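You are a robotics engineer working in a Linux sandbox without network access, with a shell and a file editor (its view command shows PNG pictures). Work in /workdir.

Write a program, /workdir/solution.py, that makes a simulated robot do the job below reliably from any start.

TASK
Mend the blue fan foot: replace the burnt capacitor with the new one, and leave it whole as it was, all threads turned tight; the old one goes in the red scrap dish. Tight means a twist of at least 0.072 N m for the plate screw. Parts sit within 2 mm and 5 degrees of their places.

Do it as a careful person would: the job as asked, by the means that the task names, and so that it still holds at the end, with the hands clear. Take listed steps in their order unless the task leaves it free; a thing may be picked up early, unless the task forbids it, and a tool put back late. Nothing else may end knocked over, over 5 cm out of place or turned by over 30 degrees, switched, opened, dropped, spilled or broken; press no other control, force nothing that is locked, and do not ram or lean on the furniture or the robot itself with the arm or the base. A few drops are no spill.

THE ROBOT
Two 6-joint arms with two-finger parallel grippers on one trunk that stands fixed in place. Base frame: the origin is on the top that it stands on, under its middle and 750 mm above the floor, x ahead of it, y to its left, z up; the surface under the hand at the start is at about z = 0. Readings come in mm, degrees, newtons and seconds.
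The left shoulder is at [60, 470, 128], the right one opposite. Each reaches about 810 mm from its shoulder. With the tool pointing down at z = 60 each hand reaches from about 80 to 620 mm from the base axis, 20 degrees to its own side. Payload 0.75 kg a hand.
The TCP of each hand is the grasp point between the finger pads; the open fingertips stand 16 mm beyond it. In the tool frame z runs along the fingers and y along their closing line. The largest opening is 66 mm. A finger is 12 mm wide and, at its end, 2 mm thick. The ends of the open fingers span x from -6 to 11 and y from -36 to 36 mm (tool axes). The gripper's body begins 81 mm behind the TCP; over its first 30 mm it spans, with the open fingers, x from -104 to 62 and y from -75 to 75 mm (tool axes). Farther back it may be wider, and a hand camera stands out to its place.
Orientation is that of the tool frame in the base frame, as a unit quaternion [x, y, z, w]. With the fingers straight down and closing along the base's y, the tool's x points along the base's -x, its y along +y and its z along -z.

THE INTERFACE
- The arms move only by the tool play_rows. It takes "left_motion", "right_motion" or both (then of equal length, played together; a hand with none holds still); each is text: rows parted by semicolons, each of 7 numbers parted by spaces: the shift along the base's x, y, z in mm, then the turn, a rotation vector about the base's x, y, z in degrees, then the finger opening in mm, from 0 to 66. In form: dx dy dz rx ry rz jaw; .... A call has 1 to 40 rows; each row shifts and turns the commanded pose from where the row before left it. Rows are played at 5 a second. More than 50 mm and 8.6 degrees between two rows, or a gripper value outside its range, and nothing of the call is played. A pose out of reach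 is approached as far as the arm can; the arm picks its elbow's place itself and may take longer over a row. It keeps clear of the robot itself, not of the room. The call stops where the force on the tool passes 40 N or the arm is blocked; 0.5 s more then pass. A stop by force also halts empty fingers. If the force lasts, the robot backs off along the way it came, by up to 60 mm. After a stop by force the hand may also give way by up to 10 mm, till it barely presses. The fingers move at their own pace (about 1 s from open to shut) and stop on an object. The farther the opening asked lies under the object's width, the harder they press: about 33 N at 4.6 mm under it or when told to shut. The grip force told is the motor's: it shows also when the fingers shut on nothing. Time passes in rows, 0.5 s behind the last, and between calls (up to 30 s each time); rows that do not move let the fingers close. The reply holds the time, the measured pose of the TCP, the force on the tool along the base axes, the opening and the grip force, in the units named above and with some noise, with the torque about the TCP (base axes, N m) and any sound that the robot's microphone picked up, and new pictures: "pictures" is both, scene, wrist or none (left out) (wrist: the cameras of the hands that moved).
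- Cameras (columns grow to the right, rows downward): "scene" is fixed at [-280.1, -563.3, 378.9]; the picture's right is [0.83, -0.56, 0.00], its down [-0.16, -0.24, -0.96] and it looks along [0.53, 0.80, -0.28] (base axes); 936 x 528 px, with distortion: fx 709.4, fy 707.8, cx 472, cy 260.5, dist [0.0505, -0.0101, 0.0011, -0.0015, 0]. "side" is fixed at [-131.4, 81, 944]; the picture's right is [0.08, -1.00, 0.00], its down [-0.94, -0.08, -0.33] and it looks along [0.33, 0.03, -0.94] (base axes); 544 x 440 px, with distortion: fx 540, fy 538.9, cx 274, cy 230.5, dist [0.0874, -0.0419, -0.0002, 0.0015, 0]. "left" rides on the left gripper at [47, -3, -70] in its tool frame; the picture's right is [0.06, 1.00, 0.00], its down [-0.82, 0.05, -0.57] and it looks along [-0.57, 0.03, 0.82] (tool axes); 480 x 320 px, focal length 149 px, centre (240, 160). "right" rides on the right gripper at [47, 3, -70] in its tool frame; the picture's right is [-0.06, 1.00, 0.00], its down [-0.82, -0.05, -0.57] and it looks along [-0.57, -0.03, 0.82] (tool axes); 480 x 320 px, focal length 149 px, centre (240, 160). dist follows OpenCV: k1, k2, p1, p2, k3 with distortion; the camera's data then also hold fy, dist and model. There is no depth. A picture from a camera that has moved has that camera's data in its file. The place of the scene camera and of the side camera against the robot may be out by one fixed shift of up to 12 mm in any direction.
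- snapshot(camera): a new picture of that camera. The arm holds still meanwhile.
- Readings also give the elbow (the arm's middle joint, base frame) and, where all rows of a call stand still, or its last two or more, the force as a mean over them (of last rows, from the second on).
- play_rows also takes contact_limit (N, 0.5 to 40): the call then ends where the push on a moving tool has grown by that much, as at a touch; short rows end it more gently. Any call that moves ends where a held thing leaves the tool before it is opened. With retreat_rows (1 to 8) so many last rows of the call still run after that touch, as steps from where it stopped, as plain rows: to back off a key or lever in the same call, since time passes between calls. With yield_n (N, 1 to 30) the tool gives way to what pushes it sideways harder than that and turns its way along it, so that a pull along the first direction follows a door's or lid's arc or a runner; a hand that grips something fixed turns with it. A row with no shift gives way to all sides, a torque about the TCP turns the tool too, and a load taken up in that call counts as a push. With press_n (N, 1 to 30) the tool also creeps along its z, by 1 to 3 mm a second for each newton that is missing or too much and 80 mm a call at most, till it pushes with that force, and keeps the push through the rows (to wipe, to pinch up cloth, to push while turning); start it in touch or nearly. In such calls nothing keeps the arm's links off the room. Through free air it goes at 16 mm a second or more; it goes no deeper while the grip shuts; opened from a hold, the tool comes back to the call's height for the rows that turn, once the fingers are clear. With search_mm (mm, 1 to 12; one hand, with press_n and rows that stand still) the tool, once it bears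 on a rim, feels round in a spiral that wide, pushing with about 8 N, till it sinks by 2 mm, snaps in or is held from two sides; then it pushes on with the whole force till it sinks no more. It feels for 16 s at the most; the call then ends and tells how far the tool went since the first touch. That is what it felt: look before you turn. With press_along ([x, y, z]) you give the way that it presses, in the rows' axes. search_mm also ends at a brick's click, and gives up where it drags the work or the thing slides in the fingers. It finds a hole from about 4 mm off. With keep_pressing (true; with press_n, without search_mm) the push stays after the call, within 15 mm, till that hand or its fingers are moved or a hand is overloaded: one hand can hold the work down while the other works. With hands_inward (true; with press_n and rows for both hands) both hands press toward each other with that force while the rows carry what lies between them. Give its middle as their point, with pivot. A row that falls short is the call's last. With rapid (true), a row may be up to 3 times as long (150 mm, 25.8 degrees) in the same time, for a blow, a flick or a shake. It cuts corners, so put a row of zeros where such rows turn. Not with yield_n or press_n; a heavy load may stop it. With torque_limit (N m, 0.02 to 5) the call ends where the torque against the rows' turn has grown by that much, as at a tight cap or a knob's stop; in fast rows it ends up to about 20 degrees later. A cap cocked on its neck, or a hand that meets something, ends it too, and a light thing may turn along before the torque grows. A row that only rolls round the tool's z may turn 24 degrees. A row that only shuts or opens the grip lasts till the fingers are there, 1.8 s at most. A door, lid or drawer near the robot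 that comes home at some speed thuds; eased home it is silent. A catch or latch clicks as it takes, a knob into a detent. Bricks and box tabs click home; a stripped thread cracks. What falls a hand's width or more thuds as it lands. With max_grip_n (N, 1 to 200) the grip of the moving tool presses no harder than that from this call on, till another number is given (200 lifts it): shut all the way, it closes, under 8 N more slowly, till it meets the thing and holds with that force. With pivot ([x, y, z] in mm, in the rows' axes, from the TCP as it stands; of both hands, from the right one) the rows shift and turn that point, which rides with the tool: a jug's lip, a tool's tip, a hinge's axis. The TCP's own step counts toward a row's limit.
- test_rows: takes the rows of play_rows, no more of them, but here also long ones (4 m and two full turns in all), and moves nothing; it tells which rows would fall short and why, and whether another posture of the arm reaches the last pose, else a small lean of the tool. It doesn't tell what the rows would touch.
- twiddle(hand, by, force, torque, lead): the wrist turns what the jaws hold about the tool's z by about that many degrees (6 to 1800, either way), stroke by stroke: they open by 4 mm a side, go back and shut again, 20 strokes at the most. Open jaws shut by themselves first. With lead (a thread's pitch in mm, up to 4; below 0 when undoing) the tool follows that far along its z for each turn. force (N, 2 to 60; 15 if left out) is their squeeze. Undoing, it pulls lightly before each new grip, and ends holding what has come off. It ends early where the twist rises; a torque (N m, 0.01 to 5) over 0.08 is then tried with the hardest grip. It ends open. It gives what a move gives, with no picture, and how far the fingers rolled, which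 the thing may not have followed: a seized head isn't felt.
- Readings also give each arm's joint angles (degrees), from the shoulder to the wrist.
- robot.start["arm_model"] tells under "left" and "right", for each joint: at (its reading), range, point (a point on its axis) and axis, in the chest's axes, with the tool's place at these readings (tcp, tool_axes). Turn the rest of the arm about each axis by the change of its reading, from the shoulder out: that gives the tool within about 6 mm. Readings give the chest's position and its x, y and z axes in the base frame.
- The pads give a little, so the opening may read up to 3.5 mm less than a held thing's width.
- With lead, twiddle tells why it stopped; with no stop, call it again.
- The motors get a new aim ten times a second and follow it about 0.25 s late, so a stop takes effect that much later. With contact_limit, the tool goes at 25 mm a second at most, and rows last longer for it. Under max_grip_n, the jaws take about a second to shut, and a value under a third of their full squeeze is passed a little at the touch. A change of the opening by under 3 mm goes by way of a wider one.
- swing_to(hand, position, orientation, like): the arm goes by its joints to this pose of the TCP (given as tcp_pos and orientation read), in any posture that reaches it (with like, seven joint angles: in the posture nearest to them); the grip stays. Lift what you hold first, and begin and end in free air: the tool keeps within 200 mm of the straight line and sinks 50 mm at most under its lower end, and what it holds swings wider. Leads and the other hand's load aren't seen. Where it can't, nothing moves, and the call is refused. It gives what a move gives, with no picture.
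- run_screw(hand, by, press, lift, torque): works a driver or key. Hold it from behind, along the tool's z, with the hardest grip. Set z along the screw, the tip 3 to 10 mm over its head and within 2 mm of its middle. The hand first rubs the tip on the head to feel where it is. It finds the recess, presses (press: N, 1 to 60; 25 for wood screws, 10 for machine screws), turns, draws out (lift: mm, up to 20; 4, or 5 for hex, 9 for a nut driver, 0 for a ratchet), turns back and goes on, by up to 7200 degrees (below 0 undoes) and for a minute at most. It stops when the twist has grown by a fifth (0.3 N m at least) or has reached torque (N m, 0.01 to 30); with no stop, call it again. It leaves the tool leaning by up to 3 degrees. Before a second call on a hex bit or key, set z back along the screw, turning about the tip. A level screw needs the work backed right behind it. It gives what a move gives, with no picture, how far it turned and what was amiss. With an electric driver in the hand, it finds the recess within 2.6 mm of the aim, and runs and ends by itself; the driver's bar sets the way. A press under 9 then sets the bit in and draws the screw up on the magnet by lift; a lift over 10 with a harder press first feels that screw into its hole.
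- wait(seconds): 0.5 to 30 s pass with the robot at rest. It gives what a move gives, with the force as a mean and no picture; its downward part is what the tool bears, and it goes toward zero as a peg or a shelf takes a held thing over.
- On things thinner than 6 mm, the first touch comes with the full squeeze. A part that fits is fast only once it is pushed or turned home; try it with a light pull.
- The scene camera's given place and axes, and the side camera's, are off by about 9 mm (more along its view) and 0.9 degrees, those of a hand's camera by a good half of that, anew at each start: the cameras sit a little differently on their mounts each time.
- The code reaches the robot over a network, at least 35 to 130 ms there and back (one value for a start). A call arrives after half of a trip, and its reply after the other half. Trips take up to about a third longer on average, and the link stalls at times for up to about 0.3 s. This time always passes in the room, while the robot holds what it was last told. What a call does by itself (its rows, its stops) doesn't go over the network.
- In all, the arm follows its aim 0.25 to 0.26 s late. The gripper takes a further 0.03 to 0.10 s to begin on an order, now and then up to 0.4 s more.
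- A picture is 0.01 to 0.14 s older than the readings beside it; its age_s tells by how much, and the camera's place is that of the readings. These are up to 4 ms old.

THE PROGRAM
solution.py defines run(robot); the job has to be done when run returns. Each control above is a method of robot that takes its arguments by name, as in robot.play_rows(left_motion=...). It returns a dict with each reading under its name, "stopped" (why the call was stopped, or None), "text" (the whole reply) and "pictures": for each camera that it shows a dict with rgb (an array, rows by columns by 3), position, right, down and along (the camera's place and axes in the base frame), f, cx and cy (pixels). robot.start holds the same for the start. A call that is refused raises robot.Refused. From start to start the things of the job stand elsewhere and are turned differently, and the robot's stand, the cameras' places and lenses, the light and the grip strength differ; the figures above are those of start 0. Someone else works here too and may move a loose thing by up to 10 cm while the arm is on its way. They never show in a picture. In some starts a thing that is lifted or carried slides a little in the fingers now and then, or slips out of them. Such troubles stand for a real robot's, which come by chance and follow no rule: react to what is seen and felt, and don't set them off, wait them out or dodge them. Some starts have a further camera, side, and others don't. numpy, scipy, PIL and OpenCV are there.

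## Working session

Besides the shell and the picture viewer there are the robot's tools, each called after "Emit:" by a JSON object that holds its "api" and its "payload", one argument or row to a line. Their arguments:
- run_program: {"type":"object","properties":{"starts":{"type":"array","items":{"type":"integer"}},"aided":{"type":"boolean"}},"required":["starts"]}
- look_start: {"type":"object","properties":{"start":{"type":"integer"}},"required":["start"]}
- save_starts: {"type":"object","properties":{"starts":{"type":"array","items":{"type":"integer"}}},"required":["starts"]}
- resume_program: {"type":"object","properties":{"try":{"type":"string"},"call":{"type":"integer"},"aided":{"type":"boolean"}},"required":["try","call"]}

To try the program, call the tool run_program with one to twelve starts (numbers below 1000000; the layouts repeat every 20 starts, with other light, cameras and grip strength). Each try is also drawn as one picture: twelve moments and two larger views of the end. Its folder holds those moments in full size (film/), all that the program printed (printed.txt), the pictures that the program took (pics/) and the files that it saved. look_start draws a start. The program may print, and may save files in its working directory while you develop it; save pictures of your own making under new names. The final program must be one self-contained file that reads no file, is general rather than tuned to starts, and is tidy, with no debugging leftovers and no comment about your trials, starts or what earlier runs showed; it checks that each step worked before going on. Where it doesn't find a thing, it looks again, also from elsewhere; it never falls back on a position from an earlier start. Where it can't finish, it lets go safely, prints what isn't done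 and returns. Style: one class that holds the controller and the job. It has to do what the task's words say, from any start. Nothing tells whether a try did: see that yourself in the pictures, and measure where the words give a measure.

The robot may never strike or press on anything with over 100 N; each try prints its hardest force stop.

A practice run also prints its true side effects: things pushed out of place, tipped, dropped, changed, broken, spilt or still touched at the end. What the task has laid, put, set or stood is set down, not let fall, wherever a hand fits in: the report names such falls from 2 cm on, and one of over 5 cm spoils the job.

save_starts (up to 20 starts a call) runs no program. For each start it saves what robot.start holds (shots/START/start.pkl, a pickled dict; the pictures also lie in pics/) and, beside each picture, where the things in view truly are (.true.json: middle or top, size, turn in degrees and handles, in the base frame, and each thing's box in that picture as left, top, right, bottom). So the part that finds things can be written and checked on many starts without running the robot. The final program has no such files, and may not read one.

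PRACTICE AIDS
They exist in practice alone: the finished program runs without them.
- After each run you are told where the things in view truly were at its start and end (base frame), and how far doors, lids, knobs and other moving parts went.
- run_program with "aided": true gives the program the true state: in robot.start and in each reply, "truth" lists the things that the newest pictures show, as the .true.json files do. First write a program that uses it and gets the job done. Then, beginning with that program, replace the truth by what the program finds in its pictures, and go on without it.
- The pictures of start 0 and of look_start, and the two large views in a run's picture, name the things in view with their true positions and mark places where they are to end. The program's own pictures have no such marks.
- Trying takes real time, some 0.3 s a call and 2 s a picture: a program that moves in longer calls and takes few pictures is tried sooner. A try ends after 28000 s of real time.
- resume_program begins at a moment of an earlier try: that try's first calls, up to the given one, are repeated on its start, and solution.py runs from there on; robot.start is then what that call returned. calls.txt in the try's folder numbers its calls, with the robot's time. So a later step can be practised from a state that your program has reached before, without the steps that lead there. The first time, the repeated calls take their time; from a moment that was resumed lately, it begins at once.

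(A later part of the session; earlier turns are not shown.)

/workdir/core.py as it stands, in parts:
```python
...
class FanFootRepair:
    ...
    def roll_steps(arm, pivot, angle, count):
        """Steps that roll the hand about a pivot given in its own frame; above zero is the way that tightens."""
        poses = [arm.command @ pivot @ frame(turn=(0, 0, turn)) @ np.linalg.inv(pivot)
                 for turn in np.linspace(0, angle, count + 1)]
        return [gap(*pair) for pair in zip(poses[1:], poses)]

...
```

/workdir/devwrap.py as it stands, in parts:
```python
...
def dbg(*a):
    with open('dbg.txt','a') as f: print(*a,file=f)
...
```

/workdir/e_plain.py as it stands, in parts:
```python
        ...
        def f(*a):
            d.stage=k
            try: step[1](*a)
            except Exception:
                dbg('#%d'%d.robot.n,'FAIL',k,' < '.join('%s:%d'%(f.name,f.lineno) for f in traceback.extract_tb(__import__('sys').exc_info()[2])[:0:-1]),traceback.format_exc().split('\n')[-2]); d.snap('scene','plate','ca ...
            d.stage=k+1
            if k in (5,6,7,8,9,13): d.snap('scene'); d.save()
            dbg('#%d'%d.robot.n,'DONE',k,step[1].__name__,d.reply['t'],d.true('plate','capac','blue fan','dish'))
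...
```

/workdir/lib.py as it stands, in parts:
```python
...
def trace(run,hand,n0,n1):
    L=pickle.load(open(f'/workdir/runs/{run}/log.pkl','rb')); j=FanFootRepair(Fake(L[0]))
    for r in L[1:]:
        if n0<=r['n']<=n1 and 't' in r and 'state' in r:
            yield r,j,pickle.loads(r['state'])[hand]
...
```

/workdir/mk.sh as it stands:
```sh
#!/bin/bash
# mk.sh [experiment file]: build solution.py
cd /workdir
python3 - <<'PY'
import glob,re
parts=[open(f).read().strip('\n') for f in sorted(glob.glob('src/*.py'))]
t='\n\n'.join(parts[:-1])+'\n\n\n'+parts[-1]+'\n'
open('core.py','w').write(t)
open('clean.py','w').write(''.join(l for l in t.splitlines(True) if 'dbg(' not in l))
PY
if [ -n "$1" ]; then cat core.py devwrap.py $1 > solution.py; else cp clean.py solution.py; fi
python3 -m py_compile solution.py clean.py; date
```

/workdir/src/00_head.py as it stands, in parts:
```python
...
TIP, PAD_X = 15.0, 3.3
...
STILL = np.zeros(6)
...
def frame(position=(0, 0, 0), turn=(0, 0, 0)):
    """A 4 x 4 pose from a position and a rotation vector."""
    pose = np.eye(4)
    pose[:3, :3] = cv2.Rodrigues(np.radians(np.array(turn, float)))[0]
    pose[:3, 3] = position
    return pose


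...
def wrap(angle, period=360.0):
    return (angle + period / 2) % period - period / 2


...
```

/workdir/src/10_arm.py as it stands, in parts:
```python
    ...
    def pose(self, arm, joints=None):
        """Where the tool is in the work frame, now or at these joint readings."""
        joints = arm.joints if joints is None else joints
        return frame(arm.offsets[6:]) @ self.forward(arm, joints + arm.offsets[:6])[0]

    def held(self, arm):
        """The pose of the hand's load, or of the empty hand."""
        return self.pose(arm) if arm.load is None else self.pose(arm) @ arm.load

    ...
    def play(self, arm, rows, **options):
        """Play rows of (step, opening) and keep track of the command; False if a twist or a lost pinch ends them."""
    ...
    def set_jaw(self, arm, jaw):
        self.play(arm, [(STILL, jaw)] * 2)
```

```bash
cd /workdir && diff <(sed -n '/the screws, by hand/,/the plate$/p' runs/039_start340/solution.py) <(sed -n '/the screws, by hand/,/the plate$/p' solution.py); diff <(sed -n '/def grasp/,/def hold/p' runs/039_start340/solution.py) <(sed -n '/def grasp/,/def hold/p' solution.py); for s in 360 361 362 363 364 365 366 367 368 369 370 371; do echo -n "$s: "; grep ' pinch ' runs/040_start$s/dbg.txt | head -6 | awk '{printf "%s %s %s %s | ",$1,substr($3,1,1),$4,$5}'; echo; done; cat tmp/strokes.py; cat lib.py | head -80
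```

```text
15c15
<             grip = upright(screw + aside + [0, 0, PLATE_Z + TIP + rise], yaw) @ frame((-PAD_X, 0, 0))
---
>             grip = upright(screw + aside + [0, 0, arm.level + TIP + rise], yaw) @ frame((-PAD_X, 0, 0))
16a17,19
>                 short = self.pose(arm)[2, 3] - grip[2, 3]
>                 arm.level += short if short > 0.7 else 0
>                 dbg('#%d' % self.robot.n, 'pinch', arm.name, '%.1f %.1f' % (short, arm.level), arm.force)
23c26
<         clear = self.pose(arm)[2, 3] - TIP - PLATE_Z
---
>         clear = self.pose(arm)[2, 3] - TIP - arm.level
42a46
>             arm.level -= 0.4
5c5,7
<         if self.steer(arm, grip[:3, 3]):
---
>         if not self.steer(arm, grip[:3, 3]):
>             self.press(arm, min(4 - arm.force[2], 0))
>         if self.pose(arm)[2, 3] < grip[2, 3] + 2.6:
360: #84 r -0.3 51.0 | #105 r 0.1 51.0 | #129 l -0.5 51.0 | #152 l 0.1 51.0 | #445 l -0.3 51.0 | #466 l -0.3 51.0 | 
361: #86 r 0.4 51.0 | #108 r -0.7 51.0 | #132 l -0.5 51.0 | #154 l -0.4 51.0 | 
362: #85 r -0.3 51.0 | #106 r 0.0 51.0 | #129 l -0.6 51.0 | #151 l -0.3 51.0 | #366 l 0.4 51.0 | #387 l -0.5 51.0 | 
363: #86 r -0.4 51.0 | #102 r 0.0 50.6 | #123 r -0.2 50.6 | #146 l -0.4 51.0 | #168 l -0.2 51.0 | #231 r -0.4 50.6 | 
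364: #88 r 1.2 52.2 | #110 r -0.7 52.2 | #137 l 0.7 51.0 | #158 l 0.6 51.0 | #220 r -0.7 52.2 | #236 r -1.4 52.2 | 
365: #88 r 0.6 51.0 | #107 r 0.5 50.6 | #125 r 0.5 50.2 | #146 r 1.8 52.0 | #171 l 0.4 51.0 | #197 l 1.3 52.3 | 
366: #87 r -1.5 51.0 | #108 r -0.6 51.0 | #131 l 0.1 51.0 | #153 l -0.7 51.0 | #438 l 0.1 51.0 | #459 l -0.3 51.0 | 
367: #89 r -0.4 51.0 | #110 r -0.8 51.0 | #133 l -0.3 51.0 | #155 l -0.8 51.0 | #371 l -1.3 51.0 | #394 l -1.1 51.0 | 
368: #90 r -0.7 51.0 | #111 r 0.1 51.0 | #134 l -0.1 51.0 | #156 l -0.9 51.0 | #213 r -0.1 51.0 | #228 r -0.2 51.0 | 
369: #85 r -0.3 51.0 | #107 r -0.6 51.0 | #129 l -0.1 51.0 | #151 l -0.6 51.0 | #459 l -1.2 51.0 | #480 l -0.6 51.0 | 
370: #88 r -0.0 51.0 | #103 r 0.4 50.6 | #125 r -0.2 50.6 | #148 l -0.7 51.0 | #170 l 0.2 51.0 | #228 r -0.1 50.6 | 
371: #84 r 0.2 51.0 | #106 r 0.3 51.0 | #129 l 0.0 51.0 | #151 l -0.7 51.0 | #209 r -0.5 51.0 | #224 r -0.1 51.0 | 
from lib import *
import sys
for run in sorted(glob.glob('runs/%s_*'%sys.argv[1])):
    L=pickle.load(open(f'{run}/log.pkl','rb')); out=[]; prev=None; last=None
    for r in L[1:]:
        if 't' not in r or 'state' not in r: continue
        S=[t for t in r.get('truth',[]) if t['name'].startswith('plate s')]
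        k=r['call'][1]
        for h in('left','right'):
            if len(k.get(h+'_motion','').split(';'))>=36 and prev and 'torque_limit' not in k:
                p=np.array(r[h+'_tcp_pos'])[:2]
                f=lambda S:min(S,key=lambda t:np.linalg.norm(np.array(t['centre'][:2])-p))
                a,b=f(prev[0]),f(S)
                if last is None or np.linalg.norm(last-p)>30: out.append('\n   '+h[0])
                last=p; out.append('%d/%d'%((b['yaw']-a['yaw'])%360,b['centre'][2])+('' if abs(r[h+'_opening']-7.9)<1 else '(o%.1f)'%r[h+'_opening'])); dt=r['t']-prev[1]
        prev=S,r['t']
    print(run,'%.1f'%dt,*out)
import pickle,sys,numpy as np,glob,os
sys.path.insert(0,'/workdir')
from core import *
np.set_printoptions(precision=2, suppress=True, linewidth=220, floatmode='fixed')
class Fake:
    def __init__(s,start): s.start=start
    def snapshot(s,camera): return s.rep
def views(run,hand=None,sel=None):
    """yield (n, job, arm, view, rec) for each hand picture of a run"""
    L=pickle.load(open(f'/workdir/runs/{run}/log.pkl','rb'))
    F=Fake(L[0]); j=FanFootRepair(F)
    for r in L[1:]:
        for nm in ('left','right'):
            if nm in r.get('pictures',{}) and hand in (None,nm) and 'state' in r and (sel is None or r['n'] in sel):
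                j.__dict__.update(pickle.loads(r['state'])); F.rep=r; a=getattr(j,nm)
                v=j.picture(a); v.rgb=r['pictures'][nm]['rgb']
                yield r['n'],j,a,v,r
def crop(v,c,w,h,sc,pts=(),txt='',img=None):
    x0,y0=int(c[0])-w//2,int(c[1])-h//2
    im=v.rgb[...,::-1] if img is None else np.clip(img,0,255).astype(np.uint8)
    if im.ndim==2: im=np.dstack([im]*3)
    im=cv2.copyMakeBorder(im,300,300,300,300,0)[y0+300:y0+300+h,x0+300:x0+300+w]
    im=cv2.resize(im,None,fx=sc,fy=sc,interpolation=cv2.INTER_CUBIC)
    for k,P in enumerate(pts):
        for p in np.reshape(P,(-1,2)):
            cv2.circle(im,tuple(np.int32(np.clip(((p-[x0,y0])+.5)*sc*16,-1e6,1e6))),18,[(0,255,0),(0,0,255),(255,255,0),(255,0,255)][k%4],-1,cv2.LINE_AA,4)
    cv2.putText(im,str(txt),(2,12),0,.42,(0,255,255))
    return im
def sheet(ims,cols,out='/workdir/tmp/m.png'):
    ims=list(ims)
    while len(ims)%cols: ims.append(0*ims[0])
    cv2.imwrite(out,np.vstack([np.hstack(ims[i:i+cols]) for i in range(0,len(ims),cols)]))

def plan(v,cam,c,half,res,z,img=None):
    """top view: image right = -y, up = +x"""
    x,y=np.mgrid[half:-half:-res,half:-half:-res]
    px=project(v,cam,np.stack([x+c[0],y+c[1],np.full(x.shape,float(z))],-1)).astype(np.float32)
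    im=np.ascontiguousarray(v.rgb[...,::-1]) if img is None else np.clip(img,0,255).astype(np.uint8)
    im=cv2.remap(im,px[...,0],px[...,1],cv2.INTER_CUBIC)
    return im if im.ndim==3 else np.dstack([im]*3)
def mark(im,c,half,res,pts,col=(0,255,0)):
    for p in np.reshape(pts,(-1,np.shape(pts)[-1])):
        cv2.circle(im,(int((half-(p[1]-c[1]))/res*16),int((half-(p[0]-c[0]))/res*16)),14,col,-1,cv2.LINE_AA,4)
    return im
def circ(c,r,n=24):
    a=np.arange(n)*2*np.pi/n
    return np.array(c,float)+r*np.c_[np.cos(a),np.sin(a),0*a][:,:len(c)]
def state(run,n):
    L=pickle.load(open(f'/workdir/runs/{run}/log.pkl','rb'))
    return SimpleNamespace(**pickle.loads([r for r in L if r.get('n')==n][0]['state']))
def trace(run,hand,n0,n1):
    L=pickle.load(open(f'/workdir/runs/{run}/log.pkl','rb')); j=FanFootRepair(Fake(L[0]))
    for r in L[1:]:
        if n0<=r['n']<=n1 and 't' in r and 'state' in r:
            yield r,j,pickle.loads(r['state'])[hand]
def sil(v,P,parts): return project(v,v.camera,place(P,silhouette(v,P,parts)[0]))
def pr(P): return np.r_[P[:3,3],Rotation.from_matrix(P[:3,:3]).as_euler('xyz',degrees=True)]
def tr(r,*n): return ' | '.join('%s %d %d %d y%d t%d'%(t['name'][:7],*t['centre'],t.get('yaw') or 0,t.get('tilt') or 0) for t in r.get('truth',[]) if any(k in t['name'] for k in n) and 'centre' in t)
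def capset():
    A=pickle.load(open('/workdir/tmp/capset.pkl','rb'))
    for a in A:
        v=SimpleNamespace(**a['v'].__dict__); v.rgb=v.colour; v.colour=np.float32(v.colour); v.free=np.float32(v.free); v.light=v.colour@np.float32([.299,.587,.114])
        yield SimpleNamespace(**{**a,'v':v})
```

```bash
cd /workdir && ./py tmp/strokes.py 040 > tmp/st040.txt; awk '/^runs/{n=0; print; next} {n++; if(n<=9) print}' tmp/st040.txt | awk '/start36[348]|start37[01]|start365/{p=1;print;next} /^runs/{p=0} p' | cut -c1-120
```

```text
runs/040_start363 8.6 
   r 207/47(o0.0) 10/48 3/49 2/50 10/51 9/52 169/52 1/52 
   r 16/48 14/49 16/49 13/50 16/51 15/52 24/52 
   l 12/48 16/49 14/49 17/50 15/51 17/52 15/52 
   l 17/48 17/49 16/49 13/50 16/51 16/52 13/52 
   l 311/54(o13.9) 329/55(o13.9) 0/52(o13.9) 
   r 162/52 
   r 122/52 
   l 2/52 
   l 2/52 
runs/040_start364 8.3 
   r 13/48 16/49 15/49 11/50 16/51 14/52 17/53 
   r 8/48 14/49 16/50 15/51 16/52 15/53 11/54 
   l 15/48 16/49 16/49 10/50 12/51 17/52 18/52 
   l 16/48 10/49 19/49 17/50 6/51 15/52 155/52 
   l 356/52(o13.8) 0/52(o13.8) 0/52(o13.8) 
   r 3/52 
   r 291/52(o0.0) 166/52 
   l 3/52 
   l 0/52 
runs/040_start365 8.6 
   r 216/47 108/48(o0.0) 345/48 326/49 139/50(o0.0) 13/50 8/51 6/52 116/52 
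   r 339/48 326/48 301/49 332/50 338/51 351/51 125/52 
   l 17/48 15/49 10/49 16/50 9/51 21/52 162/52 
   l 12/48 17/49 18/49 15/50 18/51 14/52 18/52 
   l 359/53(o13.8) 350/52(o13.8) 0/52(o13.8) 
   r 2/52 
   r 1/52 
   l 1/52 
   l 349/52 
runs/040_start368 8.3 
   r 13/48 14/49 16/49 16/50 18/51 16/53 7/53 
   r 8/48 1/49 354/49 7/50 11/51 4/52 117/52 
   l 14/48 14/49 11/49 17/50 14/51 15/52 17/52 
   l 14/48 13/49 16/49 11/50 28/51 13/52 25/52 
   l 3/52(o13.7) 0/52(o13.7) 320/52(o13.7) 
   r 130/52 
   r 174/52 
   l 1/52(o0.0) 0/52(o0.0) 1/52 
   l 23/52 
runs/040_start370 8.2 
   r 216/47(o0.0) 6/48 2/49 7/50 14/51 7/52 159/52 0/52 
   r 7/48 3/49 6/49 13/50 10/51 10/52 1/53 
   l 16/48 17/49 15/49 16/50 16/51 14/52 8/52 
   l 21/48 21/49 16/49 16/50 15/51 14/52 21/52 
   l 355/53(o13.6) 0/52(o13.6) 1/52(o13.6) 
   r 297/52(o0.0) 17/52 
   r 147/52 
   l 2/52 
   l 353/52(o0.0) 9/52 
runs/040_start371 8.3 
   r 7/48 357/49 4/49 0/50 2/51 1/52 320/52 
   r 15/48 16/49 16/49 15/50 17/51 14/52 19/52 
   l 16/48 22/49 21/49 18/50 17/51 20/52 35/52 
   l 12/48 16/49 15/49 19/50 7/51 18/52 2/52 
   l 359/52(o13.8) 0/52(o13.8) 0/52(o13.8) 
   r 187/52 
   r 1/52 
   l 2/52 
   l 1/52 
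```

```bash
cd /workdir && cat > tmp/fp.py <<'EOF'
from lib import *
import sys
run,n0,n1=sys.argv[1],int(sys.argv[2]),int(sys.argv[3]); hand=sys.argv[4] if len(sys.argv)>4 else 'left'
for r,j,a in trace(run,hand,n0,n1):
    S=[t for t in r.get('truth',[]) if t['name'].startswith('plate s')]
    g=lambda n:[t for t in r.get('truth',[]) if t['name'].startswith(n)]
    print(r['n'],j.held(a)[:3,3].round(1),a.force.round(0),'|',' '.join('%d,%d,%d/%d/t%d'%(*t['centre'],t['yaw'],t['tilt']) for t in S),'|',*['%d,%d,%d t%d'%(*t['centre'],t['tilt']) for t in g('bottom')+g('blue fan')])
EOF
./py tmp/fp.py 040_start371 171 183; echo; ./py tmp/fp.py 040_start368 179 190; echo; ./py tmp/fp.py 040_start362 176 186
```

```text
171 [-0.30 -1.80 71.90] [ 2.00 -6.00 -0.00] | 131,12,52/59/t0 241,14,52/0/t0 132,-98,52/-119/t0 242,-96,52/23/t0 | 186,-41,55 t0 186,-42,30 t0
172 [-0.10 -2.60 69.30] [-0.00 -3.00  0.00] | 131,12,52/59/t0 241,14,52/0/t0 132,-98,52/-119/t0 242,-96,52/23/t0 | 186,-41,55 t0 186,-42,30 t0
173 [-0.10  0.70 50.60] [ 0.00 -5.00  1.00] | 131,12,52/59/t0 241,14,52/0/t0 132,-98,52/-119/t0 242,-96,52/23/t0 | 187,-41,55 t0 186,-42,30 t0
174 [-0.10  0.90 50.70] [-1.00  1.00 -4.00] | 131,12,52/59/t0 241,14,52/0/t0 132,-97,52/-119/t0 242,-96,52/23/t0 | 187,-41,55 t0 186,-42,30 t0
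175 [-0.20  1.10 55.40] [-2.00  3.00 -4.00] | 131,13,53/59/t0 241,14,53/0/t0 132,-97,52/-119/t0 242,-96,52/23/t0 | 186,-41,60 t0 186,-42,30 t0
176 [-0.10  1.70 59.00] [-0.00  5.00 -4.00] | 131,13,56/59/t1 241,14,57/0/t1 132,-97,55/-119/t1 242,-95,55/23/t1 | 186,-40,63 t1 186,-42,32 t1
177 [ 0.00  1.70 60.20] [-1.00  5.00 -5.00] | 131,13,58/59/t1 241,14,58/0/t1 132,-97,56/-119/t2 242,-95,56/23/t1 | 187,-40,65 t1 186,-42,32 t2
178 [ 0.10  1.70 62.40] [-2.00  6.00 -4.00] | 132,13,60/59/t1 241,15,61/0/t1 132,-97,58/-119/t2 242,-95,58/23/t1 | 187,-40,67 t1 186,-42,33 t2
179 [-3.80  0.90 62.60] [ 5.00 -3.00 -4.00] | 127,12,60/60/t2 237,14,62/1/t2 130,-97,57/-119/t2 240,-96,59/11/t2 | 183,-41,67 t2 185,-43,33 t2
181 [-2.60 -0.40 64.20] [-1.00  5.00 -3.00] | 129,11,62/59/t2 239,12,63/0/t2 130,-98,59/-119/t2 241,-96,61/8/t2 | 184,-42,69 t2 185,-44,30 t0
182 [ 1.80 -1.50 63.90] [ 1.00 -2.00 -1.00] | 134,10,60/59/t1 243,11,62/0/t1 135,-99,59/-119/t1 245,-97,61/8/t1 | 189,-43,68 t1 185,-44,30 t0
183 [ 0.10 -0.70 62.20] [ 1.00 -4.00 -1.00] | 132,11,59/59/t1 241,12,61/0/t1 133,-98,57/-119/t1 243,-97,59/8/t1 | 187,-43,66 t1 185,-44,30 t0

179 [ 0.50 -3.00 68.40] [ 1.00 -2.00  0.00] | 131,7,52/14/t0 241,8,52/29/t0 131,-102,52/10/t0 241,-103,52/53/t0 | 186,-47,55 t0 186,-48,30 t0
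180 [ 0.50  0.60 50.00] [ 1.00 -1.00  1.00] | 131,7,52/14/t0 241,8,52/29/t0 131,-102,52/10/t0 241,-103,52/53/t0 | 186,-47,55 t0 186,-48,30 t0
181 [-0.10  1.00 51.90] [-0.00  3.00 -3.00] | 131,8,52/14/t0 241,8,52/29/t0 131,-102,52/10/t0 241,-103,52/53/t0 | 186,-47,56 t0 186,-48,30 t0
182 [-0.20  1.20 55.00] [-1.00  5.00 -3.00] | 131,8,52/14/t0 240,8,52/29/t0 131,-102,52/10/t0 241,-102,52/53/t0 | 185,-46,59 t0 186,-48,30 t0
183 [-0.30  1.10 56.20] [-1.00  4.00 -4.00] | 131,8,54/14/t1 240,8,53/29/t1 131,-102,53/10/t1 241,-102,52/53/t0 | 185,-46,61 t1 186,-48,30 t0
184 [-0.30  1.10 58.10] [-1.00  6.00 -4.00] | 131,8,56/14/t1 240,8,56/29/t1 131,-102,55/11/t1 241,-102,54/53/t1 | 185,-46,63 t1 186,-47,31 t1
185 [-0.20  1.10 60.70] [-1.00  7.00 -5.00] | 131,8,59/14/t1 240,8,58/29/t1 131,-102,57/11/t1 240,-102,57/53/t2 | 185,-46,65 t1 185,-47,33 t2
186 [-0.50  1.00 61.70] [-2.00  6.00 -4.00] | 131,7,60/14/t1 240,7,59/29/t1 131,-103,58/11/t1 240,-102,57/53/t2 | 185,-47,66 t1 185,-47,33 t2
187 [-3.50 -0.50 59.20] [ 3.00 -7.00 -3.00] | 127,5,57/14/t1 238,8,57/33/t5 129,-103,56/12/t7 239,-102,56/52/t1 | 182,-48,64 t1 185,-48,32 t1
189 [-2.40  0.50 61.40] [-2.00  6.00 -4.00] | 129,7,60/14/t1 239,8,59/32/t1 129,-102,58/11/t1 239,-102,57/53/t2 | 183,-47,66 t1 185,-47,33 t2
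190 [ 1.30  0.10 58.30] [-2.00  6.00 -5.00] | 133,7,57/14/t1 241,8,56/32/t1 132,-103,55/11/t1 241,-102,54/53/t1 | 187,-47,63 t1 186,-47,31 t1

176 [ 0.10 -3.40 69.30] [-1.00 -0.00  1.00] | 131,12,52/37/t0 241,14,52/4/t0 133,-98,52/-3/t0 242,-97,52/18/t0 | 187,-42,55 t0 187,-43,30 t0
177 [ 0.40  0.10 50.90] [-0.00  3.00  2.00] | 131,12,52/37/t0 241,14,52/4/t0 133,-98,52/-3/t0 242,-97,52/18/t0 | 186,-42,55 t0 187,-43,30 t0
178 [ 0.30  0.20 50.90] [ 0.00  2.00 -2.00] | 131,12,52/37/t0 241,14,52/4/t0 133,-98,52/-3/t0 242,-97,52/18/t0 | 186,-42,55 t0 187,-43,30 t0
179 [ 0.00  0.10 52.70] [-1.00  3.00 -4.00] | 131,12,52/37/t0 241,14,52/4/t0 132,-98,52/-3/t0 242,-97,52/18/t0 | 186,-42,56 t0 187,-43,30 t0
180 [ 0.00 -0.00 54.50] [-1.00  2.00 -4.00] | 131,12,52/37/t0 241,14,52/4/t0 132,-98,52/-3/t0 242,-97,52/18/t0 | 186,-41,58 t1 187,-43,30 t0
181 [ 0.80  1.90 58.00] [-2.00  4.00 -2.00] | 131,13,54/37/t4 241,15,54/10/t4 133,-97,55/2/t1 243,-95,55/19/t2 | 187,-40,62 t0 187,-43,30 t0
182 [ 1.00  2.60 59.40] [-0.00  5.00 -3.00] | 131,14,56/35/t0 241,15,56/12/t0 133,-96,56/2/t0 243,-95,56/19/t0 | 187,-39,63 t0 187,-43,30 t0
183 [-0.00 -0.50 62.70] [-2.00  6.00 -3.00] | 130,11,59/35/t0 240,12,59/12/t0 132,-99,59/2/t0 242,-98,60/19/t0 | 186,-42,67 t0 187,-43,30 t0
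184 [-17.60  -2.00  59.80] [ 1.00 -4.00 -2.00] | 113,9,56/35/t0 223,11,56/12/t0 115,-101,56/2/t0 225,-99,56/19/t0 | 169,-44,63 t0 187,-43,30 t0
186 [-18.60   1.00  72.10] [ 1.00 -0.00 -4.00] | 113,13,70/37/t1 222,14,70/12/t1 114,-97,67/3/t1 224,-96,67/19/t1 | 168,-41,76 t1 187,-43,30 t0
```

```bash
cd /workdir && ./py tmp/strokes.py 039 > tmp/st039.txt; for f in tmp/st039.txt tmp/st040.txt; do awk '/^runs/{printf "\n%s ", substr($1,15); n=0; next} /o13/{n=100} {n++; if(n<=4) printf "| %s %s %s ", $1, $(NF-1), $NF}' $f; done; echo; awk '/start371|start368/{p=1;print;next} /^runs/{p=0} p' tmp/st040.txt | tr -d '\n' | sed 's/runs/\nruns/g' | tr -s ' ' | cut -c1-900
```

```text
340 | r 16/53 18/53 | r 14/52 24/53 | l 12/52 19/52 | l 15/52 18/52 
341 | r 14/52 2/53 | r 16/53 15/52 | l 16/52 25/52 | l 16/52 43/52 
343 | r 12/52 12/52 | r 16/52 11/52 | l 17/52 14/52 | l 14/52 11/52 
344 | r 13/52 8/52 | r 15/52 5/53 | l 14/52 13/52 | l 15/52 12/52 
345 | r 11/53 359/54 | r 10/52 23/52 | l 27/52 21/52 | l 17/52 18/52 
352 | r 13/52 17/54 | r 17/52 11/52 | l 18/52 17/52 | l 19/52 10/52 
354 | r 11/52 16/52 | r 17/53 11/54 | l 21/52 37/52 | l 12/52 27/52 
355 | r 18/52 359/53 | r 18/53 17/53 | l 18/52 13/52 | l 16/52 25/52 
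356 
357 | r 13/52 5/52 | r 14/52 14/54 | l 17/52 14/52 | l 16/52 41/52 
358 | r 15/52 10/53 | r 5/52 357/53 | l 13/52 14/52 | l 16/52 28/52 
359 | r 9/53 15/53 | r 15/52 9/53 | l 15/52 22/52 | l 15/52 17/52 
360 | r 16/52 9/53 | r 18/54 335/54 | l 15/52 9/52 | l 16/52 12/52 
361 | r 15/52 22/52 | r 7/52 15/54 | l 18/52 42/52 | l 17/52 23/52 
362 | r 14/52 9/53 | r 16/52 17/53 | l 14/52 32/52 | l 11/52 5/52 
363 | r 169/52 1/52 | r 15/52 24/52 | l 17/52 15/52 | l 16/52 13/52 
364 | r 14/52 17/53 | r 15/53 11/54 | l 17/52 18/52 | l 15/52 155/52 
365 | r 6/52 116/52 | r 351/51 125/52 | l 21/52 162/52 | l 14/52 18/52 
366 | r 15/52 16/53 | r 13/53 8/54 | l 19/52 9/52 | l 16/52 16/52 
367 | r 15/53 4/54 | r 17/53 14/54 | l 17/52 13/52 | l 16/52 22/52 
368 | r 16/53 7/53 | r 4/52 117/52 | l 15/52 17/52 | l 13/52 25/52 
369 | r 16/53 6/53 | r 12/52 17/53 | l 16/52 24/52 | l 23/52 37/52 
370 | r 159/52 0/52 | r 10/52 1/53 | l 14/52 8/52 | l 14/52 21/52 
371 | r 1/52 320/52 | r 14/52 19/52 | l 20/52 35/52 | l 18/52 2/52 

runs/040_start368 8.3 r 13/48 14/49 16/49 16/50 18/51 16/53 7/53 r 8/48 1/49 354/49 7/50 11/51 4/52 117/52 l 14/48 14/49 11/49 17/50 14/51 15/52 17/52 l 14/48 13/49 16/49 11/50 28/51 13/52 25/52 l 3/52(o13.7) 0/52(o13.7) 320/52(o13.7) r 130/52 r 174/52 l 1/52(o0.0) 0/52(o0.0) 1/52 l 23/52 l 97/53(o13.7) 0/52(o13.7) 0/52(o13.7) r 5/52 r 2/52 l 0/52 l 2/52 l 1/52(o13.7) 278/52(o13.7) 0/52(o13.7) r 6/53 r 0/52 l 0/52 l 0/52 l 359/52(o13.7) 359/52(o13.7) 0/52(o13.7) r 9/52 r 7/52 l 1/52 l 1/52 l 358/52(o13.7) 0/52(o13.7) 0/52(o13.7) r 2/52 r 3/52(o4.8) 1/52 l 0/52 l 0/52 l 0/52(o21.8)
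runs/040_start371 8.3 r 7/48 357/49 4/49 0/50 2/51 1/52 320/52 r 15/48 16/49 16/49 15/50 17/51 14/52 19/52 l 16/48 22/49 21/49 18/50 17/51 20/52 35/52 l 12/48 16/49 15/49 19/50 7/51 18/52 2/52 l 359/52(o13.8) 0/52(o13.8) 0/52(o13.8) r 187/52 r 1/52 l 2/52 l 1/52 l 0/52(o13.8) 0/52(o13.8) 0/52(o13.8) r 352/52 r 3/52 l 1/52 l 0/52 l 359/55(o13.8) 356/56(o13.8) 0/52(o13.8) r 1/52 r 16/52 l 1/52(o0.0) 0/52 l 1/52 l 359/52(o13.8) 0/52(o13.8) 0/52(o13.8) r 354/52 r 347/52 l 1/52 l 0/52 l 0/52(o13.8) 0/52(o13.8) 0/52(o13.8) r 158/52 r 0/52 l 149/52 l 0/52 l 0/52(o21.9)
```

```bash
cd /workdir && cat > tmp/fp2.py <<'EOF'
from lib import *
import re
for s in (363,364,365,368,370,371):
    run='040_start%d'%s
    ns=[int(l.split()[0][1:]) for l in open(f'runs/{run}/dbg.txt') if ' rim ' in l]
    L={r.get('n'):r for r in pickle.load(open(f'runs/{run}/log.pkl','rb'))}
    for n in ns:
        out=[]
        for k in (n-2,n-1,n+1):
            r=L[k]; S=[t for t in r.get('truth',[]) if t['name'].startswith('plate s')]
            g=lambda n:[t for t in r.get('truth',[]) if t['name'].startswith(n)][0]
            out.append(' '.join('%d/%d'%(t['centre'][2],t['tilt']) for t in S)+' P%d/%d F%d/%d'%(g('bottom')['centre'][2],g('bottom')['tilt'],g('blue f')['centre'][2],g('blue f')['tilt']))
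        print(s,n,' | '.join(out))
    del L
EOF
./py tmp/fp2.py
```

```text
363 202 59/1 59/1 58/2 57/1 P66/1 F33/2 | 57/1 58/1 55/1 57/5 P64/1 F32/1 | 60/1 61/1 58/1 59/1 P67/1 F30/0
363 311 61/1 60/1 58/1 58/1 P67/1 F38/1 | 58/2 60/2 56/1 57/2 P65/1 F36/2 | 60/2 60/2 57/1 57/2 P66/1 F37/2
363 419 59/1 59/3 58/1 58/3 P66/1 F34/3 | 58/1 59/3 57/1 58/3 P66/1 F34/3 | 61/1 61/4 60/1 60/4 P68/1 F35/4
363 521 66/59 59/1 65/74 57/2 P66/1 F33/2 | 63/59 57/4 62/74 54/1 P63/1 F31/1 | 66/59 59/2 64/74 56/1 P65/2 F32/1
363 618 65/60 59/3 65/75 58/3 P66/1 F34/3 | 64/60 59/3 64/75 58/3 P65/1 F34/3 | 65/60 60/3 66/75 59/3 P67/1 F34/3
364 191 61/1 61/3 60/1 60/1 P68/1 F35/3 | 57/1 58/2 56/1 56/1 P64/1 F33/2 | 61/1 61/3 60/1 59/1 P68/1 F35/3
364 321 61/1 60/1 59/1 59/1 P67/1 F38/1 | 57/1 58/1 55/1 56/1 P64/1 F35/1 | 60/1 61/1 59/1 59/1 P67/1 F38/1
364 429 61/1 61/1 60/1 59/1 P68/1 F39/1 | 55/1 57/1 53/1 54/1 P62/1 F33/1 | 59/1 60/1 57/1 58/1 P66/1 F37/1
364 532 61/1 60/1 59/1 58/1 P67/1 F38/1 | 56/1 57/1 54/1 55/1 P63/1 F34/1 | 60/1 60/1 58/1 58/1 P67/1 F37/1
364 644 59/1 59/1 58/1 58/1 P66/1 F37/1 | 55/1 56/1 54/1 54/1 P62/1 F33/1 | 61/1 61/1 59/1 59/1 P67/1 F38/1
365 231 57/1 58/1 56/1 57/1 P65/1 F35/1 | 55/1 57/1 54/1 56/1 P63/1 F34/1 | 57/1 57/1 56/1 57/1 P64/1 F35/1
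365 338 60/1 60/1 58/3 58/3 P67/1 F34/3 | 58/1 60/1 57/2 58/2 P66/1 F34/2 | 59/1 61/1 58/3 59/3 P66/1 F34/3
365 463 59/1 60/1 58/3 59/3 P66/1 F34/3 | 57/1 59/1 56/2 58/2 P65/1 F33/2 | 58/1 59/1 57/2 58/2 P66/1 F33/2
365 569 60/1 60/3 58/1 58/3 P66/1 F34/3 | 58/1 60/3 57/1 58/3 P66/1 F35/3 | 60/1 61/3 58/1 59/3 P67/1 F35/3
365 671 65/60 59/3 65/75 58/3 P66/1 F34/3 | 61/59 57/2 61/75 56/2 P63/1 F33/2 | 64/59 58/3 64/75 58/3 P65/1 F34/3
368 188 60/1 59/1 58/1 57/2 P66/1 F33/2 | 57/1 57/5 56/7 56/1 P64/1 F32/1 | 60/1 59/1 58/1 57/2 P66/1 F33/2
368 323 60/3 59/1 58/3 58/1 P66/1 F35/3 | 56/1 57/1 54/1 55/1 P63/1 F32/1 | 57/1 58/1 56/1 57/1 P65/1 F32/1
368 431 61/1 61/1 59/1 59/1 P67/1 F38/1 | 57/2 60/2 55/1 56/2 P64/1 F35/2 | 59/2 62/2 58/1 59/2 P67/1 F37/2
368 536 60/1 60/1 58/1 58/1 P66/1 F37/1 | 58/3 62/3 56/1 57/3 P65/1 F36/3 | 59/1 59/1 57/1 57/1 P66/1 F36/1
368 638 59/3 59/0 58/0 59/0 P66/0 F34/3 | 57/2 60/3 57/1 59/1 P66/1 F33/2 | 61/1 62/1 61/1 63/1 P69/1 F30/0
370 198 58/1 59/1 57/2 58/1 P66/1 F33/2 | 56/2 58/2 54/1 57/15 P63/2 F31/1 | 56/2 59/2 54/1 57/13 P64/2 F31/1
370 340 59/3 59/3 61/2 61/2 P67/2 F34/3 | 57/2 58/2 60/2 61/2 P66/2 F34/2 | 60/4 60/4 63/2 64/2 P69/2 F35/4
370 512 59/1 60/1 59/0 59/1 P67/0 F37/1 | 57/3 61/3 57/1 59/3 P65/1 F36/3 | 59/2 62/2 58/1 60/2 P66/1 F37/2
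370 636 60/1 60/1 60/1 58/1 P67/1 F37/1 | 59/1 60/1 57/1 58/1 P66/1 F37/1 | 60/1 61/1 58/1 59/1 P67/1 F38/1
371 180 60/1 61/1 58/2 58/1 P67/1 F33/2 | 60/2 62/2 57/2 59/2 P67/2 F33/2 | 62/2 63/2 59/2 61/2 P69/2 F30/0
371 289 59/1 59/1 58/1 58/1 P66/1 F37/1 | 57/3 62/3 56/1 57/3 P65/1 F35/3 | 59/2 62/2 58/0 59/2 P66/0 F37/2
371 394 60/1 60/1 58/1 58/1 P66/1 F37/1 | 58/1 59/1 56/1 57/1 P65/1 F36/1 | 60/1 60/1 58/1 58/1 P66/1 F37/1
371 515 59/0 59/0 58/0 58/0 P66/0 F37/0 | 56/1 57/1 55/1 56/1 P63/1 F34/1 | 57/0 57/0 56/0 56/0 P64/0 F35/0
371 628 60/1 60/1 58/1 58/1 P66/1 F37/1 | 59/2 61/2 57/1 58/2 P66/1 F37/2 | 60/1 61/1 58/1 59/1 P67/1 F38/1
```

```bash
cd /workdir && ./py tmp/fp.py 040_start371 83 94 right | cut -c1-150; cat > e_x.py <<'EOF'
RESUME=[('040_start371',91)]
def mk(d,arm):
    def scr():
        p=np.array(d.reply[arm.name+'_tcp_pos'])[:2]
        return min([t for t in d.robot.truth if t['name']=='plate screw'],key=lambda t:np.linalg.norm(np.array(t['centre'][:2])-p))
    last=[scr()['yaw']]
    def st(tag):
        t=scr(); f=[t for t in d.robot.truth if t['name'].startswith('blue fan')][0]
        dbg('#%d %-14s z %.1f Fz %.1f Mz %.2f o %.1f | screw %d dyaw %d t%d | foot %d t%d'%(d.robot.n,tag,d.pose(arm)[2,3]-TIP-51,arm.force[2],arm.moment[2],arm.opening,t['centre'][2],wrap(t['yaw']-last[0]),t['tilt'],f['centre'][2],f['tilt']),d.sounds); d.sounds=''; last[0]=t['yaw']
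    def turn(a,jaw=0,dz=0,n=None,tag=None):
        n=n or int(abs(a)/22)+1
        d.play(arm,[(s+[0,0,dz/n,0,0,0],jaw) for s in d.roll_steps(arm,frame((PAD_X-0.8,0,0)),a,n)]+[(STILL,jaw)],rapid=True); st(tag or 'turn %d %d %.1f'%(a,jaw,dz))
    def jaw(j): d.set_jaw(arm,j); st('jaw %d'%j)
    return st,turn,jaw
def main(d):
    arm=d.right; st,turn,jaw=mk(d,arm); st('start')
    jaw(18); turn(150,18); jaw(0); turn(-20); turn(-20)
    turn(20); turn(-30); turn(-20); turn(45); turn(-30); turn(-30); turn(-30); turn(-30)
    jaw(18); turn(150,18); jaw(0)
    for k in range(5): turn(-30)
    jaw(18); turn(150,18); jaw(0)
    for k in range(8): turn(0,0,1)
    for k in range(5): turn(-30)
EOF
./mk.sh e_x.py
```

```text
83 [-56.10 -52.20  65.90] [0.00 1.00 3.00] | 131,11,47/-89/t0 241,12,47/-89/t0 132,-99,47/-89/t0 241,-98,47/-89/t0 | 186,-44,55 t0 186,-44,30 t0
84 [-57.40 -52.50  65.80] [-1.00  1.00  6.00] | 130,11,47/-89/t0 240,12,47/-89/t0 131,-99,47/-89/t0 241,-98,47/-89/t0 | 186,-44,55 t0 186,-44,30 t0
85 [-58.00 -51.10  66.20] [ 0.00  4.00 -0.00] | 130,11,47/-89/t0 240,12,47/-89/t0 132,-99,48/-82/t0 242,-98,47/-89/t0 | 186,-43,55 t0 186,-43,30 t0
86 [-58.30 -51.10  66.20] [-1.00  1.00  5.00] | 129,10,47/-89/t0 239,12,47/-89/t0 131,-100,49/-85/t0 241,-97,47/-89/t0 | 185,-44,55 t0 185,-44,30 t0
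87 [-57.20 -52.00  66.00] [0.00 2.00 6.00] | 129,10,47/-88/t0 239,13,47/-88/t0 132,-100,49/-81/t0 242,-97,47/-88/t0 | 185,-43,55 t0 185,-43,30 t0
88 [-57.20 -51.90  66.00] [-1.00  2.00  3.00] | 129,10,47/-88/t0 239,13,47/-88/t0 132,-100,50/-81/t0 242,-97,47/-88/t0 | 185,-43,55 t0 185,-43,30 t0
89 [-57.20 -51.70  66.00] [-1.00  2.00  2.00] | 129,10,47/-88/t0 239,13,47/-88/t0 132,-100,51/-79/t0 242,-97,47/-88/t0 | 185,-43,55 t0 185,-43,30 t0
90 [-56.50 -52.70  66.00] [-1.00 -0.00  4.00] | 129,10,47/-88/t0 239,13,47/-88/t0 132,-100,52/-78/t0 242,-97,47/-88/t0 | 185,-43,55 t0 185,-43,30 t0
91 [-55.50 -55.00  65.80] [ 0.00 -3.00  2.00] | 129,10,47/-88/t0 239,13,47/-88/t0 132,-100,52/-118/t0 242,-97,47/-88/t0 | 185,-43,55 t0 185,-43,30 t0
92 [-54.00 -53.50  65.90] [0.00 0.00 2.00] | 129,10,47/-88/t0 239,13,47/-88/t0 132,-100,52/-118/t0 242,-97,47/-88/t0 | 185,-43,55 t0 185,-43,30 t0
93 [-52.80 -54.30  95.40] [ 1.00  0.00 -1.00] | 129,10,47/-88/t0 239,13,47/-88/t0 132,-100,52/-118/t0 242,-97,47/-88/t0 | 185,-43,55 t0 185,-43,30 t0
94 [-53.80 -54.50  95.40] [0.00 0.00 0.00] | 129,10,47/-88/t0 239,13,47/-88/t0 132,-100,52/-118/t0 242,-97,47/-88/t0 | 185,-43,55 t0 185,-43,30 t0
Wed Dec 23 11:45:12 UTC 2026
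```

Emit:
{"api": "resume_program", "payload": {
  "try": "040_start371",
  "call": 91,
  "aided": true
}}

```text
start 371: the program ran to its end; ended at 239 s after 37 calls; force stops 0; side effects: rp screw3 is still touched; picture: runs/041_start371/film.png
truly, at the start (base frame, mm): bottom plate middle [185.0, 30.0, 55.0], turned -90.0 degrees; new capacitor middle [329.0, 78.0, 13.0], turned 18.0 degrees; plate screw middle [130.0, 85.0, 47.0], turned -90.0 degrees; plate screw middle [240.0, 85.0, 47.0], turned -90.0 degrees; plate screw middle [130.0, -25.0, 47.0], turned -90.0 degrees; plate screw middle [240.0, -25.0, 47.0], turned -90.0 degrees; red scrap dish top [151.0, 176.0, 12.0], turned 24.0 degrees; cross screwdriver middle [257.0, -175.0, 112.0], turned 176.0 degrees; fan foot leaflet middle [472.0, 24.0, 133.0], turned -93.0 degrees; blue fan foot middle [185.0, 30.0, 30.0], turned -90.0 degrees; repair tray middle [185.0, 30.0, 42.0], turned -90.0 degrees; red scrap dish middle [151.0, 176.0, 17.0], turned 24.0 degrees
truly, at the end (base frame, mm): bottom plate middle [185.0, -44.0, 55.0], turned -89.0 degrees; new capacitor middle [329.0, 78.0, 13.0], turned 18.0 degrees; plate screw middle [129.0, 10.0, 47.0], turned -89.0 degrees; plate screw middle [135.0, -109.0, 57.0], turned -78.0 degrees; plate screw middle [241.0, -98.0, 47.0], turned -89.0 degrees; red scrap dish top [150.0, 107.0, 12.0], turned 24.0 degrees; blue fan foot middle [185.0, -44.0, 30.0], turned -89.0 degrees; repair tray middle [185.0, -43.0, 42.0], turned -89.0 degrees; cross screwdriver middle [257.0, -248.0, 112.0], turned 160.0 degrees; red scrap dish middle [150.0, 107.0, 17.0], turned 24.0 degrees; fan foot leaflet middle [472.0, 24.0,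 133.0], turned -93.0 degrees; blue work shorts middle [391.0, -455.0, 29.0], its own corners (two of the hem, then the upper outer ends) [[356.0, -501.0, 2.0], [453.0, -490.0, 1.0], [458.0, -496.0, 35.0], [391.0, -542.0, 1.0]], the middle of its top edge [479.0, -444.0, 55.0], 24% lying open
```

```bash
cd /workdir; cat runs/041_start371/dbg.txt | cut -c1-130
```

```text
#91 start          z -0.2 Fz 2.1 Mz -0.14 o 7.8 | screw 52 dyaw 0 t0 | foot 30 t0 
#92 jaw 18         z -0.2 Fz 2.8 Mz -0.02 o 17.8 | screw 52 dyaw 0 t0 | foot 30 t0 
#93 turn 150 18 0.0 z -0.4 Fz 6.6 Mz 0.10 o 17.9 | screw 52 dyaw 0 t0 | foot 30 t0 
#94 jaw 0          z -0.3 Fz 7.2 Mz 0.02 o 7.8 | screw 52 dyaw 0 t0 | foot 30 t0 
#95 turn -20 0 0.0 z -0.2 Fz 3.1 Mz -0.12 o 7.8 | screw 52 dyaw 0 t0 | foot 30 t0 
#96 turn -20 0 0.0 z -0.1 Fz 0.0 Mz -0.14 o 7.8 | screw 52 dyaw 0 t0 | foot 30 t0 
#97 turn 20 0 0.0  z -0.2 Fz 2.7 Mz 0.05 o 7.8 | screw 52 dyaw -18 t0 | foot 30 t0 
#98 turn -30 0 0.0 z -0.2 Fz -0.2 Mz -0.04 o 7.8 | screw 52 dyaw 28 t0 | foot 30 t0 
#99 turn -20 0 0.0 z 0.1 Fz 0.1 Mz -0.09 o 7.8 | screw 52 dyaw 20 t1 | foot 30 t0 
#100 turn 45 0 0.0  z -0.3 Fz 7.2 Mz 0.06 o 7.8 | screw 52 dyaw -43 t0 | foot 30 t0 
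#101 turn -30 0 0.0 z -0.2 Fz 2.7 Mz -0.03 o 7.8 | screw 52 dyaw 29 t0 | foot 30 t0 
#102 turn -30 0 0.0 z -0.2 Fz 0.1 Mz -0.08 o 7.8 | screw 52 dyaw 30 t1 | foot 30 t0 
#103 turn -30 0 0.0 z 0.4 Fz -0.1 Mz -0.12 o 7.8 | screw 52 dyaw 30 t1 | foot 30 t0 
#104 turn -30 0 0.0 z 0.4 Fz 1.0 Mz -0.02 o 7.8 | screw 52 dyaw 30 t1 | foot 30 t0 
#105 jaw 18         z -0.2 Fz 2.0 Mz -0.02 o 17.9 | screw 52 dyaw 0 t0 | foot 30 t0 
#106 turn 150 18 0.0 z -0.4 Fz 6.8 Mz 0.07 o 17.9 | screw 52 dyaw -1 t0 | foot 30 t0 
#107 jaw 0          z -0.4 Fz 9.1 Mz 0.06 o 7.8 | screw 52 dyaw -1 t0 | foot 30 t0 
#108 turn -30 0 0.0 z -0.2 Fz 3.8 Mz -0.03 o 7.8 | screw 52 dyaw 30 t1 | foot 30 t0 
#109 turn -30 0 0.0 z -0.1 Fz 1.3 Mz -0.08 o 7.8 | screw 52 dyaw 29 t1 | foot 30 t0 
#110 turn -30 0 0.0 z -0.1 Fz -0.1 Mz -0.06 o 7.8 | screw 52 dyaw 31 t1 | foot 30 t0 
#111 turn -30 0 0.0 z 0.1 Fz 0.0 Mz -0.04 o 7.8 | screw 52 dyaw 30 t0 | foot 30 t0 
#112 turn -30 0 0.0 z -0.0 Fz 0.9 Mz -0.03 o 7.8 | screw 52 dyaw 30 t0 | foot 30 t0 
#113 jaw 18         z -0.1 Fz 2.4 Mz -0.03 o 17.8 | screw 52 dyaw 0 t0 | foot 30 t0 
#114 turn 150 18 0.0 z -0.2 Fz 6.0 Mz 0.07 o 17.9 | screw 52 dyaw 0 t0 | foot 30 t0 
#115 jaw 0          z -0.2 Fz 7.1 Mz 0.02 o 7.8 | screw 52 dyaw -3 t1 | foot 30 t0 
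#116 turn 0 0 1.0   z -0.3 Fz 3.8 Mz 0.03 o 7.8 | screw 52 dyaw 0 t1 | foot 30 t0 
#117 turn 0 0 1.0   z -0.3 Fz 1.8 Mz 0.07 o 7.8 | screw 52 dyaw 0 t1 | foot 30 t0 
#118 turn 0 0 1.0   z -0.3 Fz 0.4 Mz 0.06 o 7.8 | screw 52 dyaw 0 t1 | foot 30 t0 
#119 turn 0 0 1.0   z -0.3 Fz 0.9 Mz 0.04 o 7.8 | screw 52 dyaw 0 t1 | foot 30 t0 
#120 turn 0 0 1.0   z -0.2 Fz 0.1 Mz 0.07 o 7.8 | screw 52 dyaw 0 t0 | foot 30 t0 
#121 turn 0 0 1.0   z -0.1 Fz -0.9 Mz 0.04 o 7.8 | screw 52 dyaw 0 t0 | foot 30 t0 
#122 turn 0 0 1.0   z 0.1 Fz -0.5 Mz 0.01 o 7.8 | screw 52 dyaw 0 t0 | foot 30 t0 
#123 turn 0 0 1.0   z 0.4 Fz -1.1 Mz -0.01 o 7.8 | screw 52 dyaw 0 t0 | foot 30 t0 
#124 turn -30 0 0.0 z 3.0 Fz -2.2 Mz -0.03 o 7.8 | screw 55 dyaw 29 t1 | foot 30 t0 
#125 turn -30 0 0.0 z 4.9 Fz 0.1 Mz -0.01 o 7.8 | screw 57 dyaw 30 t1 | foot 30 t0 
#126 turn -30 0 0.0 z 5.0 Fz 0.1 Mz -0.05 o 7.8 | screw 57 dyaw 30 t1 | foot 30 t0 
#127 turn -30 0 0.0 z 5.0 Fz 0.6 Mz 0.01 o 7.8 | screw 57 dyaw 30 t1 | foot 30 t0 
#128 turn -30 0 0.0 z 5.0 Fz -0.1 Mz -0.04 o 7.8 | screw 57 dyaw 30 t1 | foot 30 t0 
```

```bash
cd /workdir && cat > tmp/rel.py <<'EOF'
from lib import *
import sys
rows=[]; J={'left':[],'right':[]}
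for run in sorted(glob.glob('runs/03[789]_*')+glob.glob('runs/040_*')):
    L=pickle.load(open(f'{run}/log.pkl','rb')); prev=None; cum=np.zeros(4)
    for r in L[1:]:
        if 't' not in r or 'state' not in r: continue
        if pickle.loads(r['state']).get('stage',0)>5: break
        S=[t for t in r.get('truth',[]) if t['name'].startswith('plate s')]
        if len(S)<4: continue
        y=np.array([t['yaw'] for t in S]); k=r['call'][1]
        if prev is not None:
            d=wrap(y-prev)
            for h in('left','right'):
                if len(k.get(h+'_motion','').split(';'))>=20 and k.get('rapid'):
                    i=np.argmin([np.linalg.norm(np.array(t['centre'][:2])-r[h+'_tcp_pos'][:2]) for t in S])
                    d[i]=(d[i]-60)%360+60
                    rows.append((run[5:],i,h[0],cum[i]+d[i],d[i],S[i]['centre'][2],S[i]['tilt'])); J[h].append((i,r[h+'_joint angles'][-1]))
            cum+=d
        prev=y
    del L
pickle.dump(rows,open('tmp/rel.pkl','wb'))
A=np.array([r[3:] for r in rows])
for lo in range(1700,2800,50):
    B=A[(A[:,0]>=lo)&(A[:,0]<lo+50)]
    if len(B): print(lo,len(B),'tilt>0: %d'%(B[:,3]>0).sum(),'z',dict(zip(*[a.tolist() for a in np.unique(B[:,2],return_counts=True)])))
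for h in J:
    a=np.array(J[h])
    for i in set(a[:,0]): print(h,i,np.percentile(a[a[:,0]==i,1],[2,50,98]))
EOF
./py tmp/rel.py; python3 -c "
import pickle; s=pickle.load(open('shots/0/start.pkl','rb')); print(s['arm_model']['left']['range'])"
```

```text
1750 1 tilt>0: 0 z {51.0: 1}
1800 19 tilt>0: 0 z {51.0: 18, 52.0: 1}
1850 158 tilt>0: 0 z {50.0: 1, 51.0: 155, 52.0: 2}
1900 4 tilt>0: 0 z {51.0: 4}
1950 1 tilt>0: 0 z {51.0: 1}
2000 1 tilt>0: 0 z {52.0: 1}
2050 1 tilt>0: 0 z {52.0: 1}
2100 2 tilt>0: 0 z {52.0: 2}
2150 8 tilt>0: 3 z {52.0: 8}
2200 76 tilt>0: 48 z {51.0: 1, 52.0: 56, 53.0: 18, 54.0: 1}
2250 99 tilt>0: 69 z {52.0: 85, 53.0: 12, 54.0: 2}
2300 2 tilt>0: 0 z {52.0: 2}
2350 2 tilt>0: 1 z {52.0: 2}
2400 32 tilt>0: 20 z {52.0: 31, 53.0: 1}
2450 15 tilt>0: 9 z {52.0: 15}
2500 2 tilt>0: 2 z {54.0: 2}
2550 22 tilt>0: 10 z {52.0: 9, 53.0: 7, 54.0: 5, 55.0: 1}
2600 95 tilt>0: 74 z {52.0: 63, 53.0: 21, 54.0: 11}
2650 15 tilt>0: 10 z {52.0: 14, 53.0: 1}
2750 1 tilt>0: 1 z {52.0: 1}
left 0.0 [152.49 156.30 163.23]
left 1.0 [138.37 143.35 149.64]
right 2.0 [-40.11 -35.25 -30.49]
right 3.0 [-56.04 -51.00 -46.20]
[[-175.0, 175.0], [-104.0, 70.0], [0.0, 0.0], [2.0, 178.0], [-175.0, 175.0], [-105.0, 126.0], [-175.0, 175.0]]
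```

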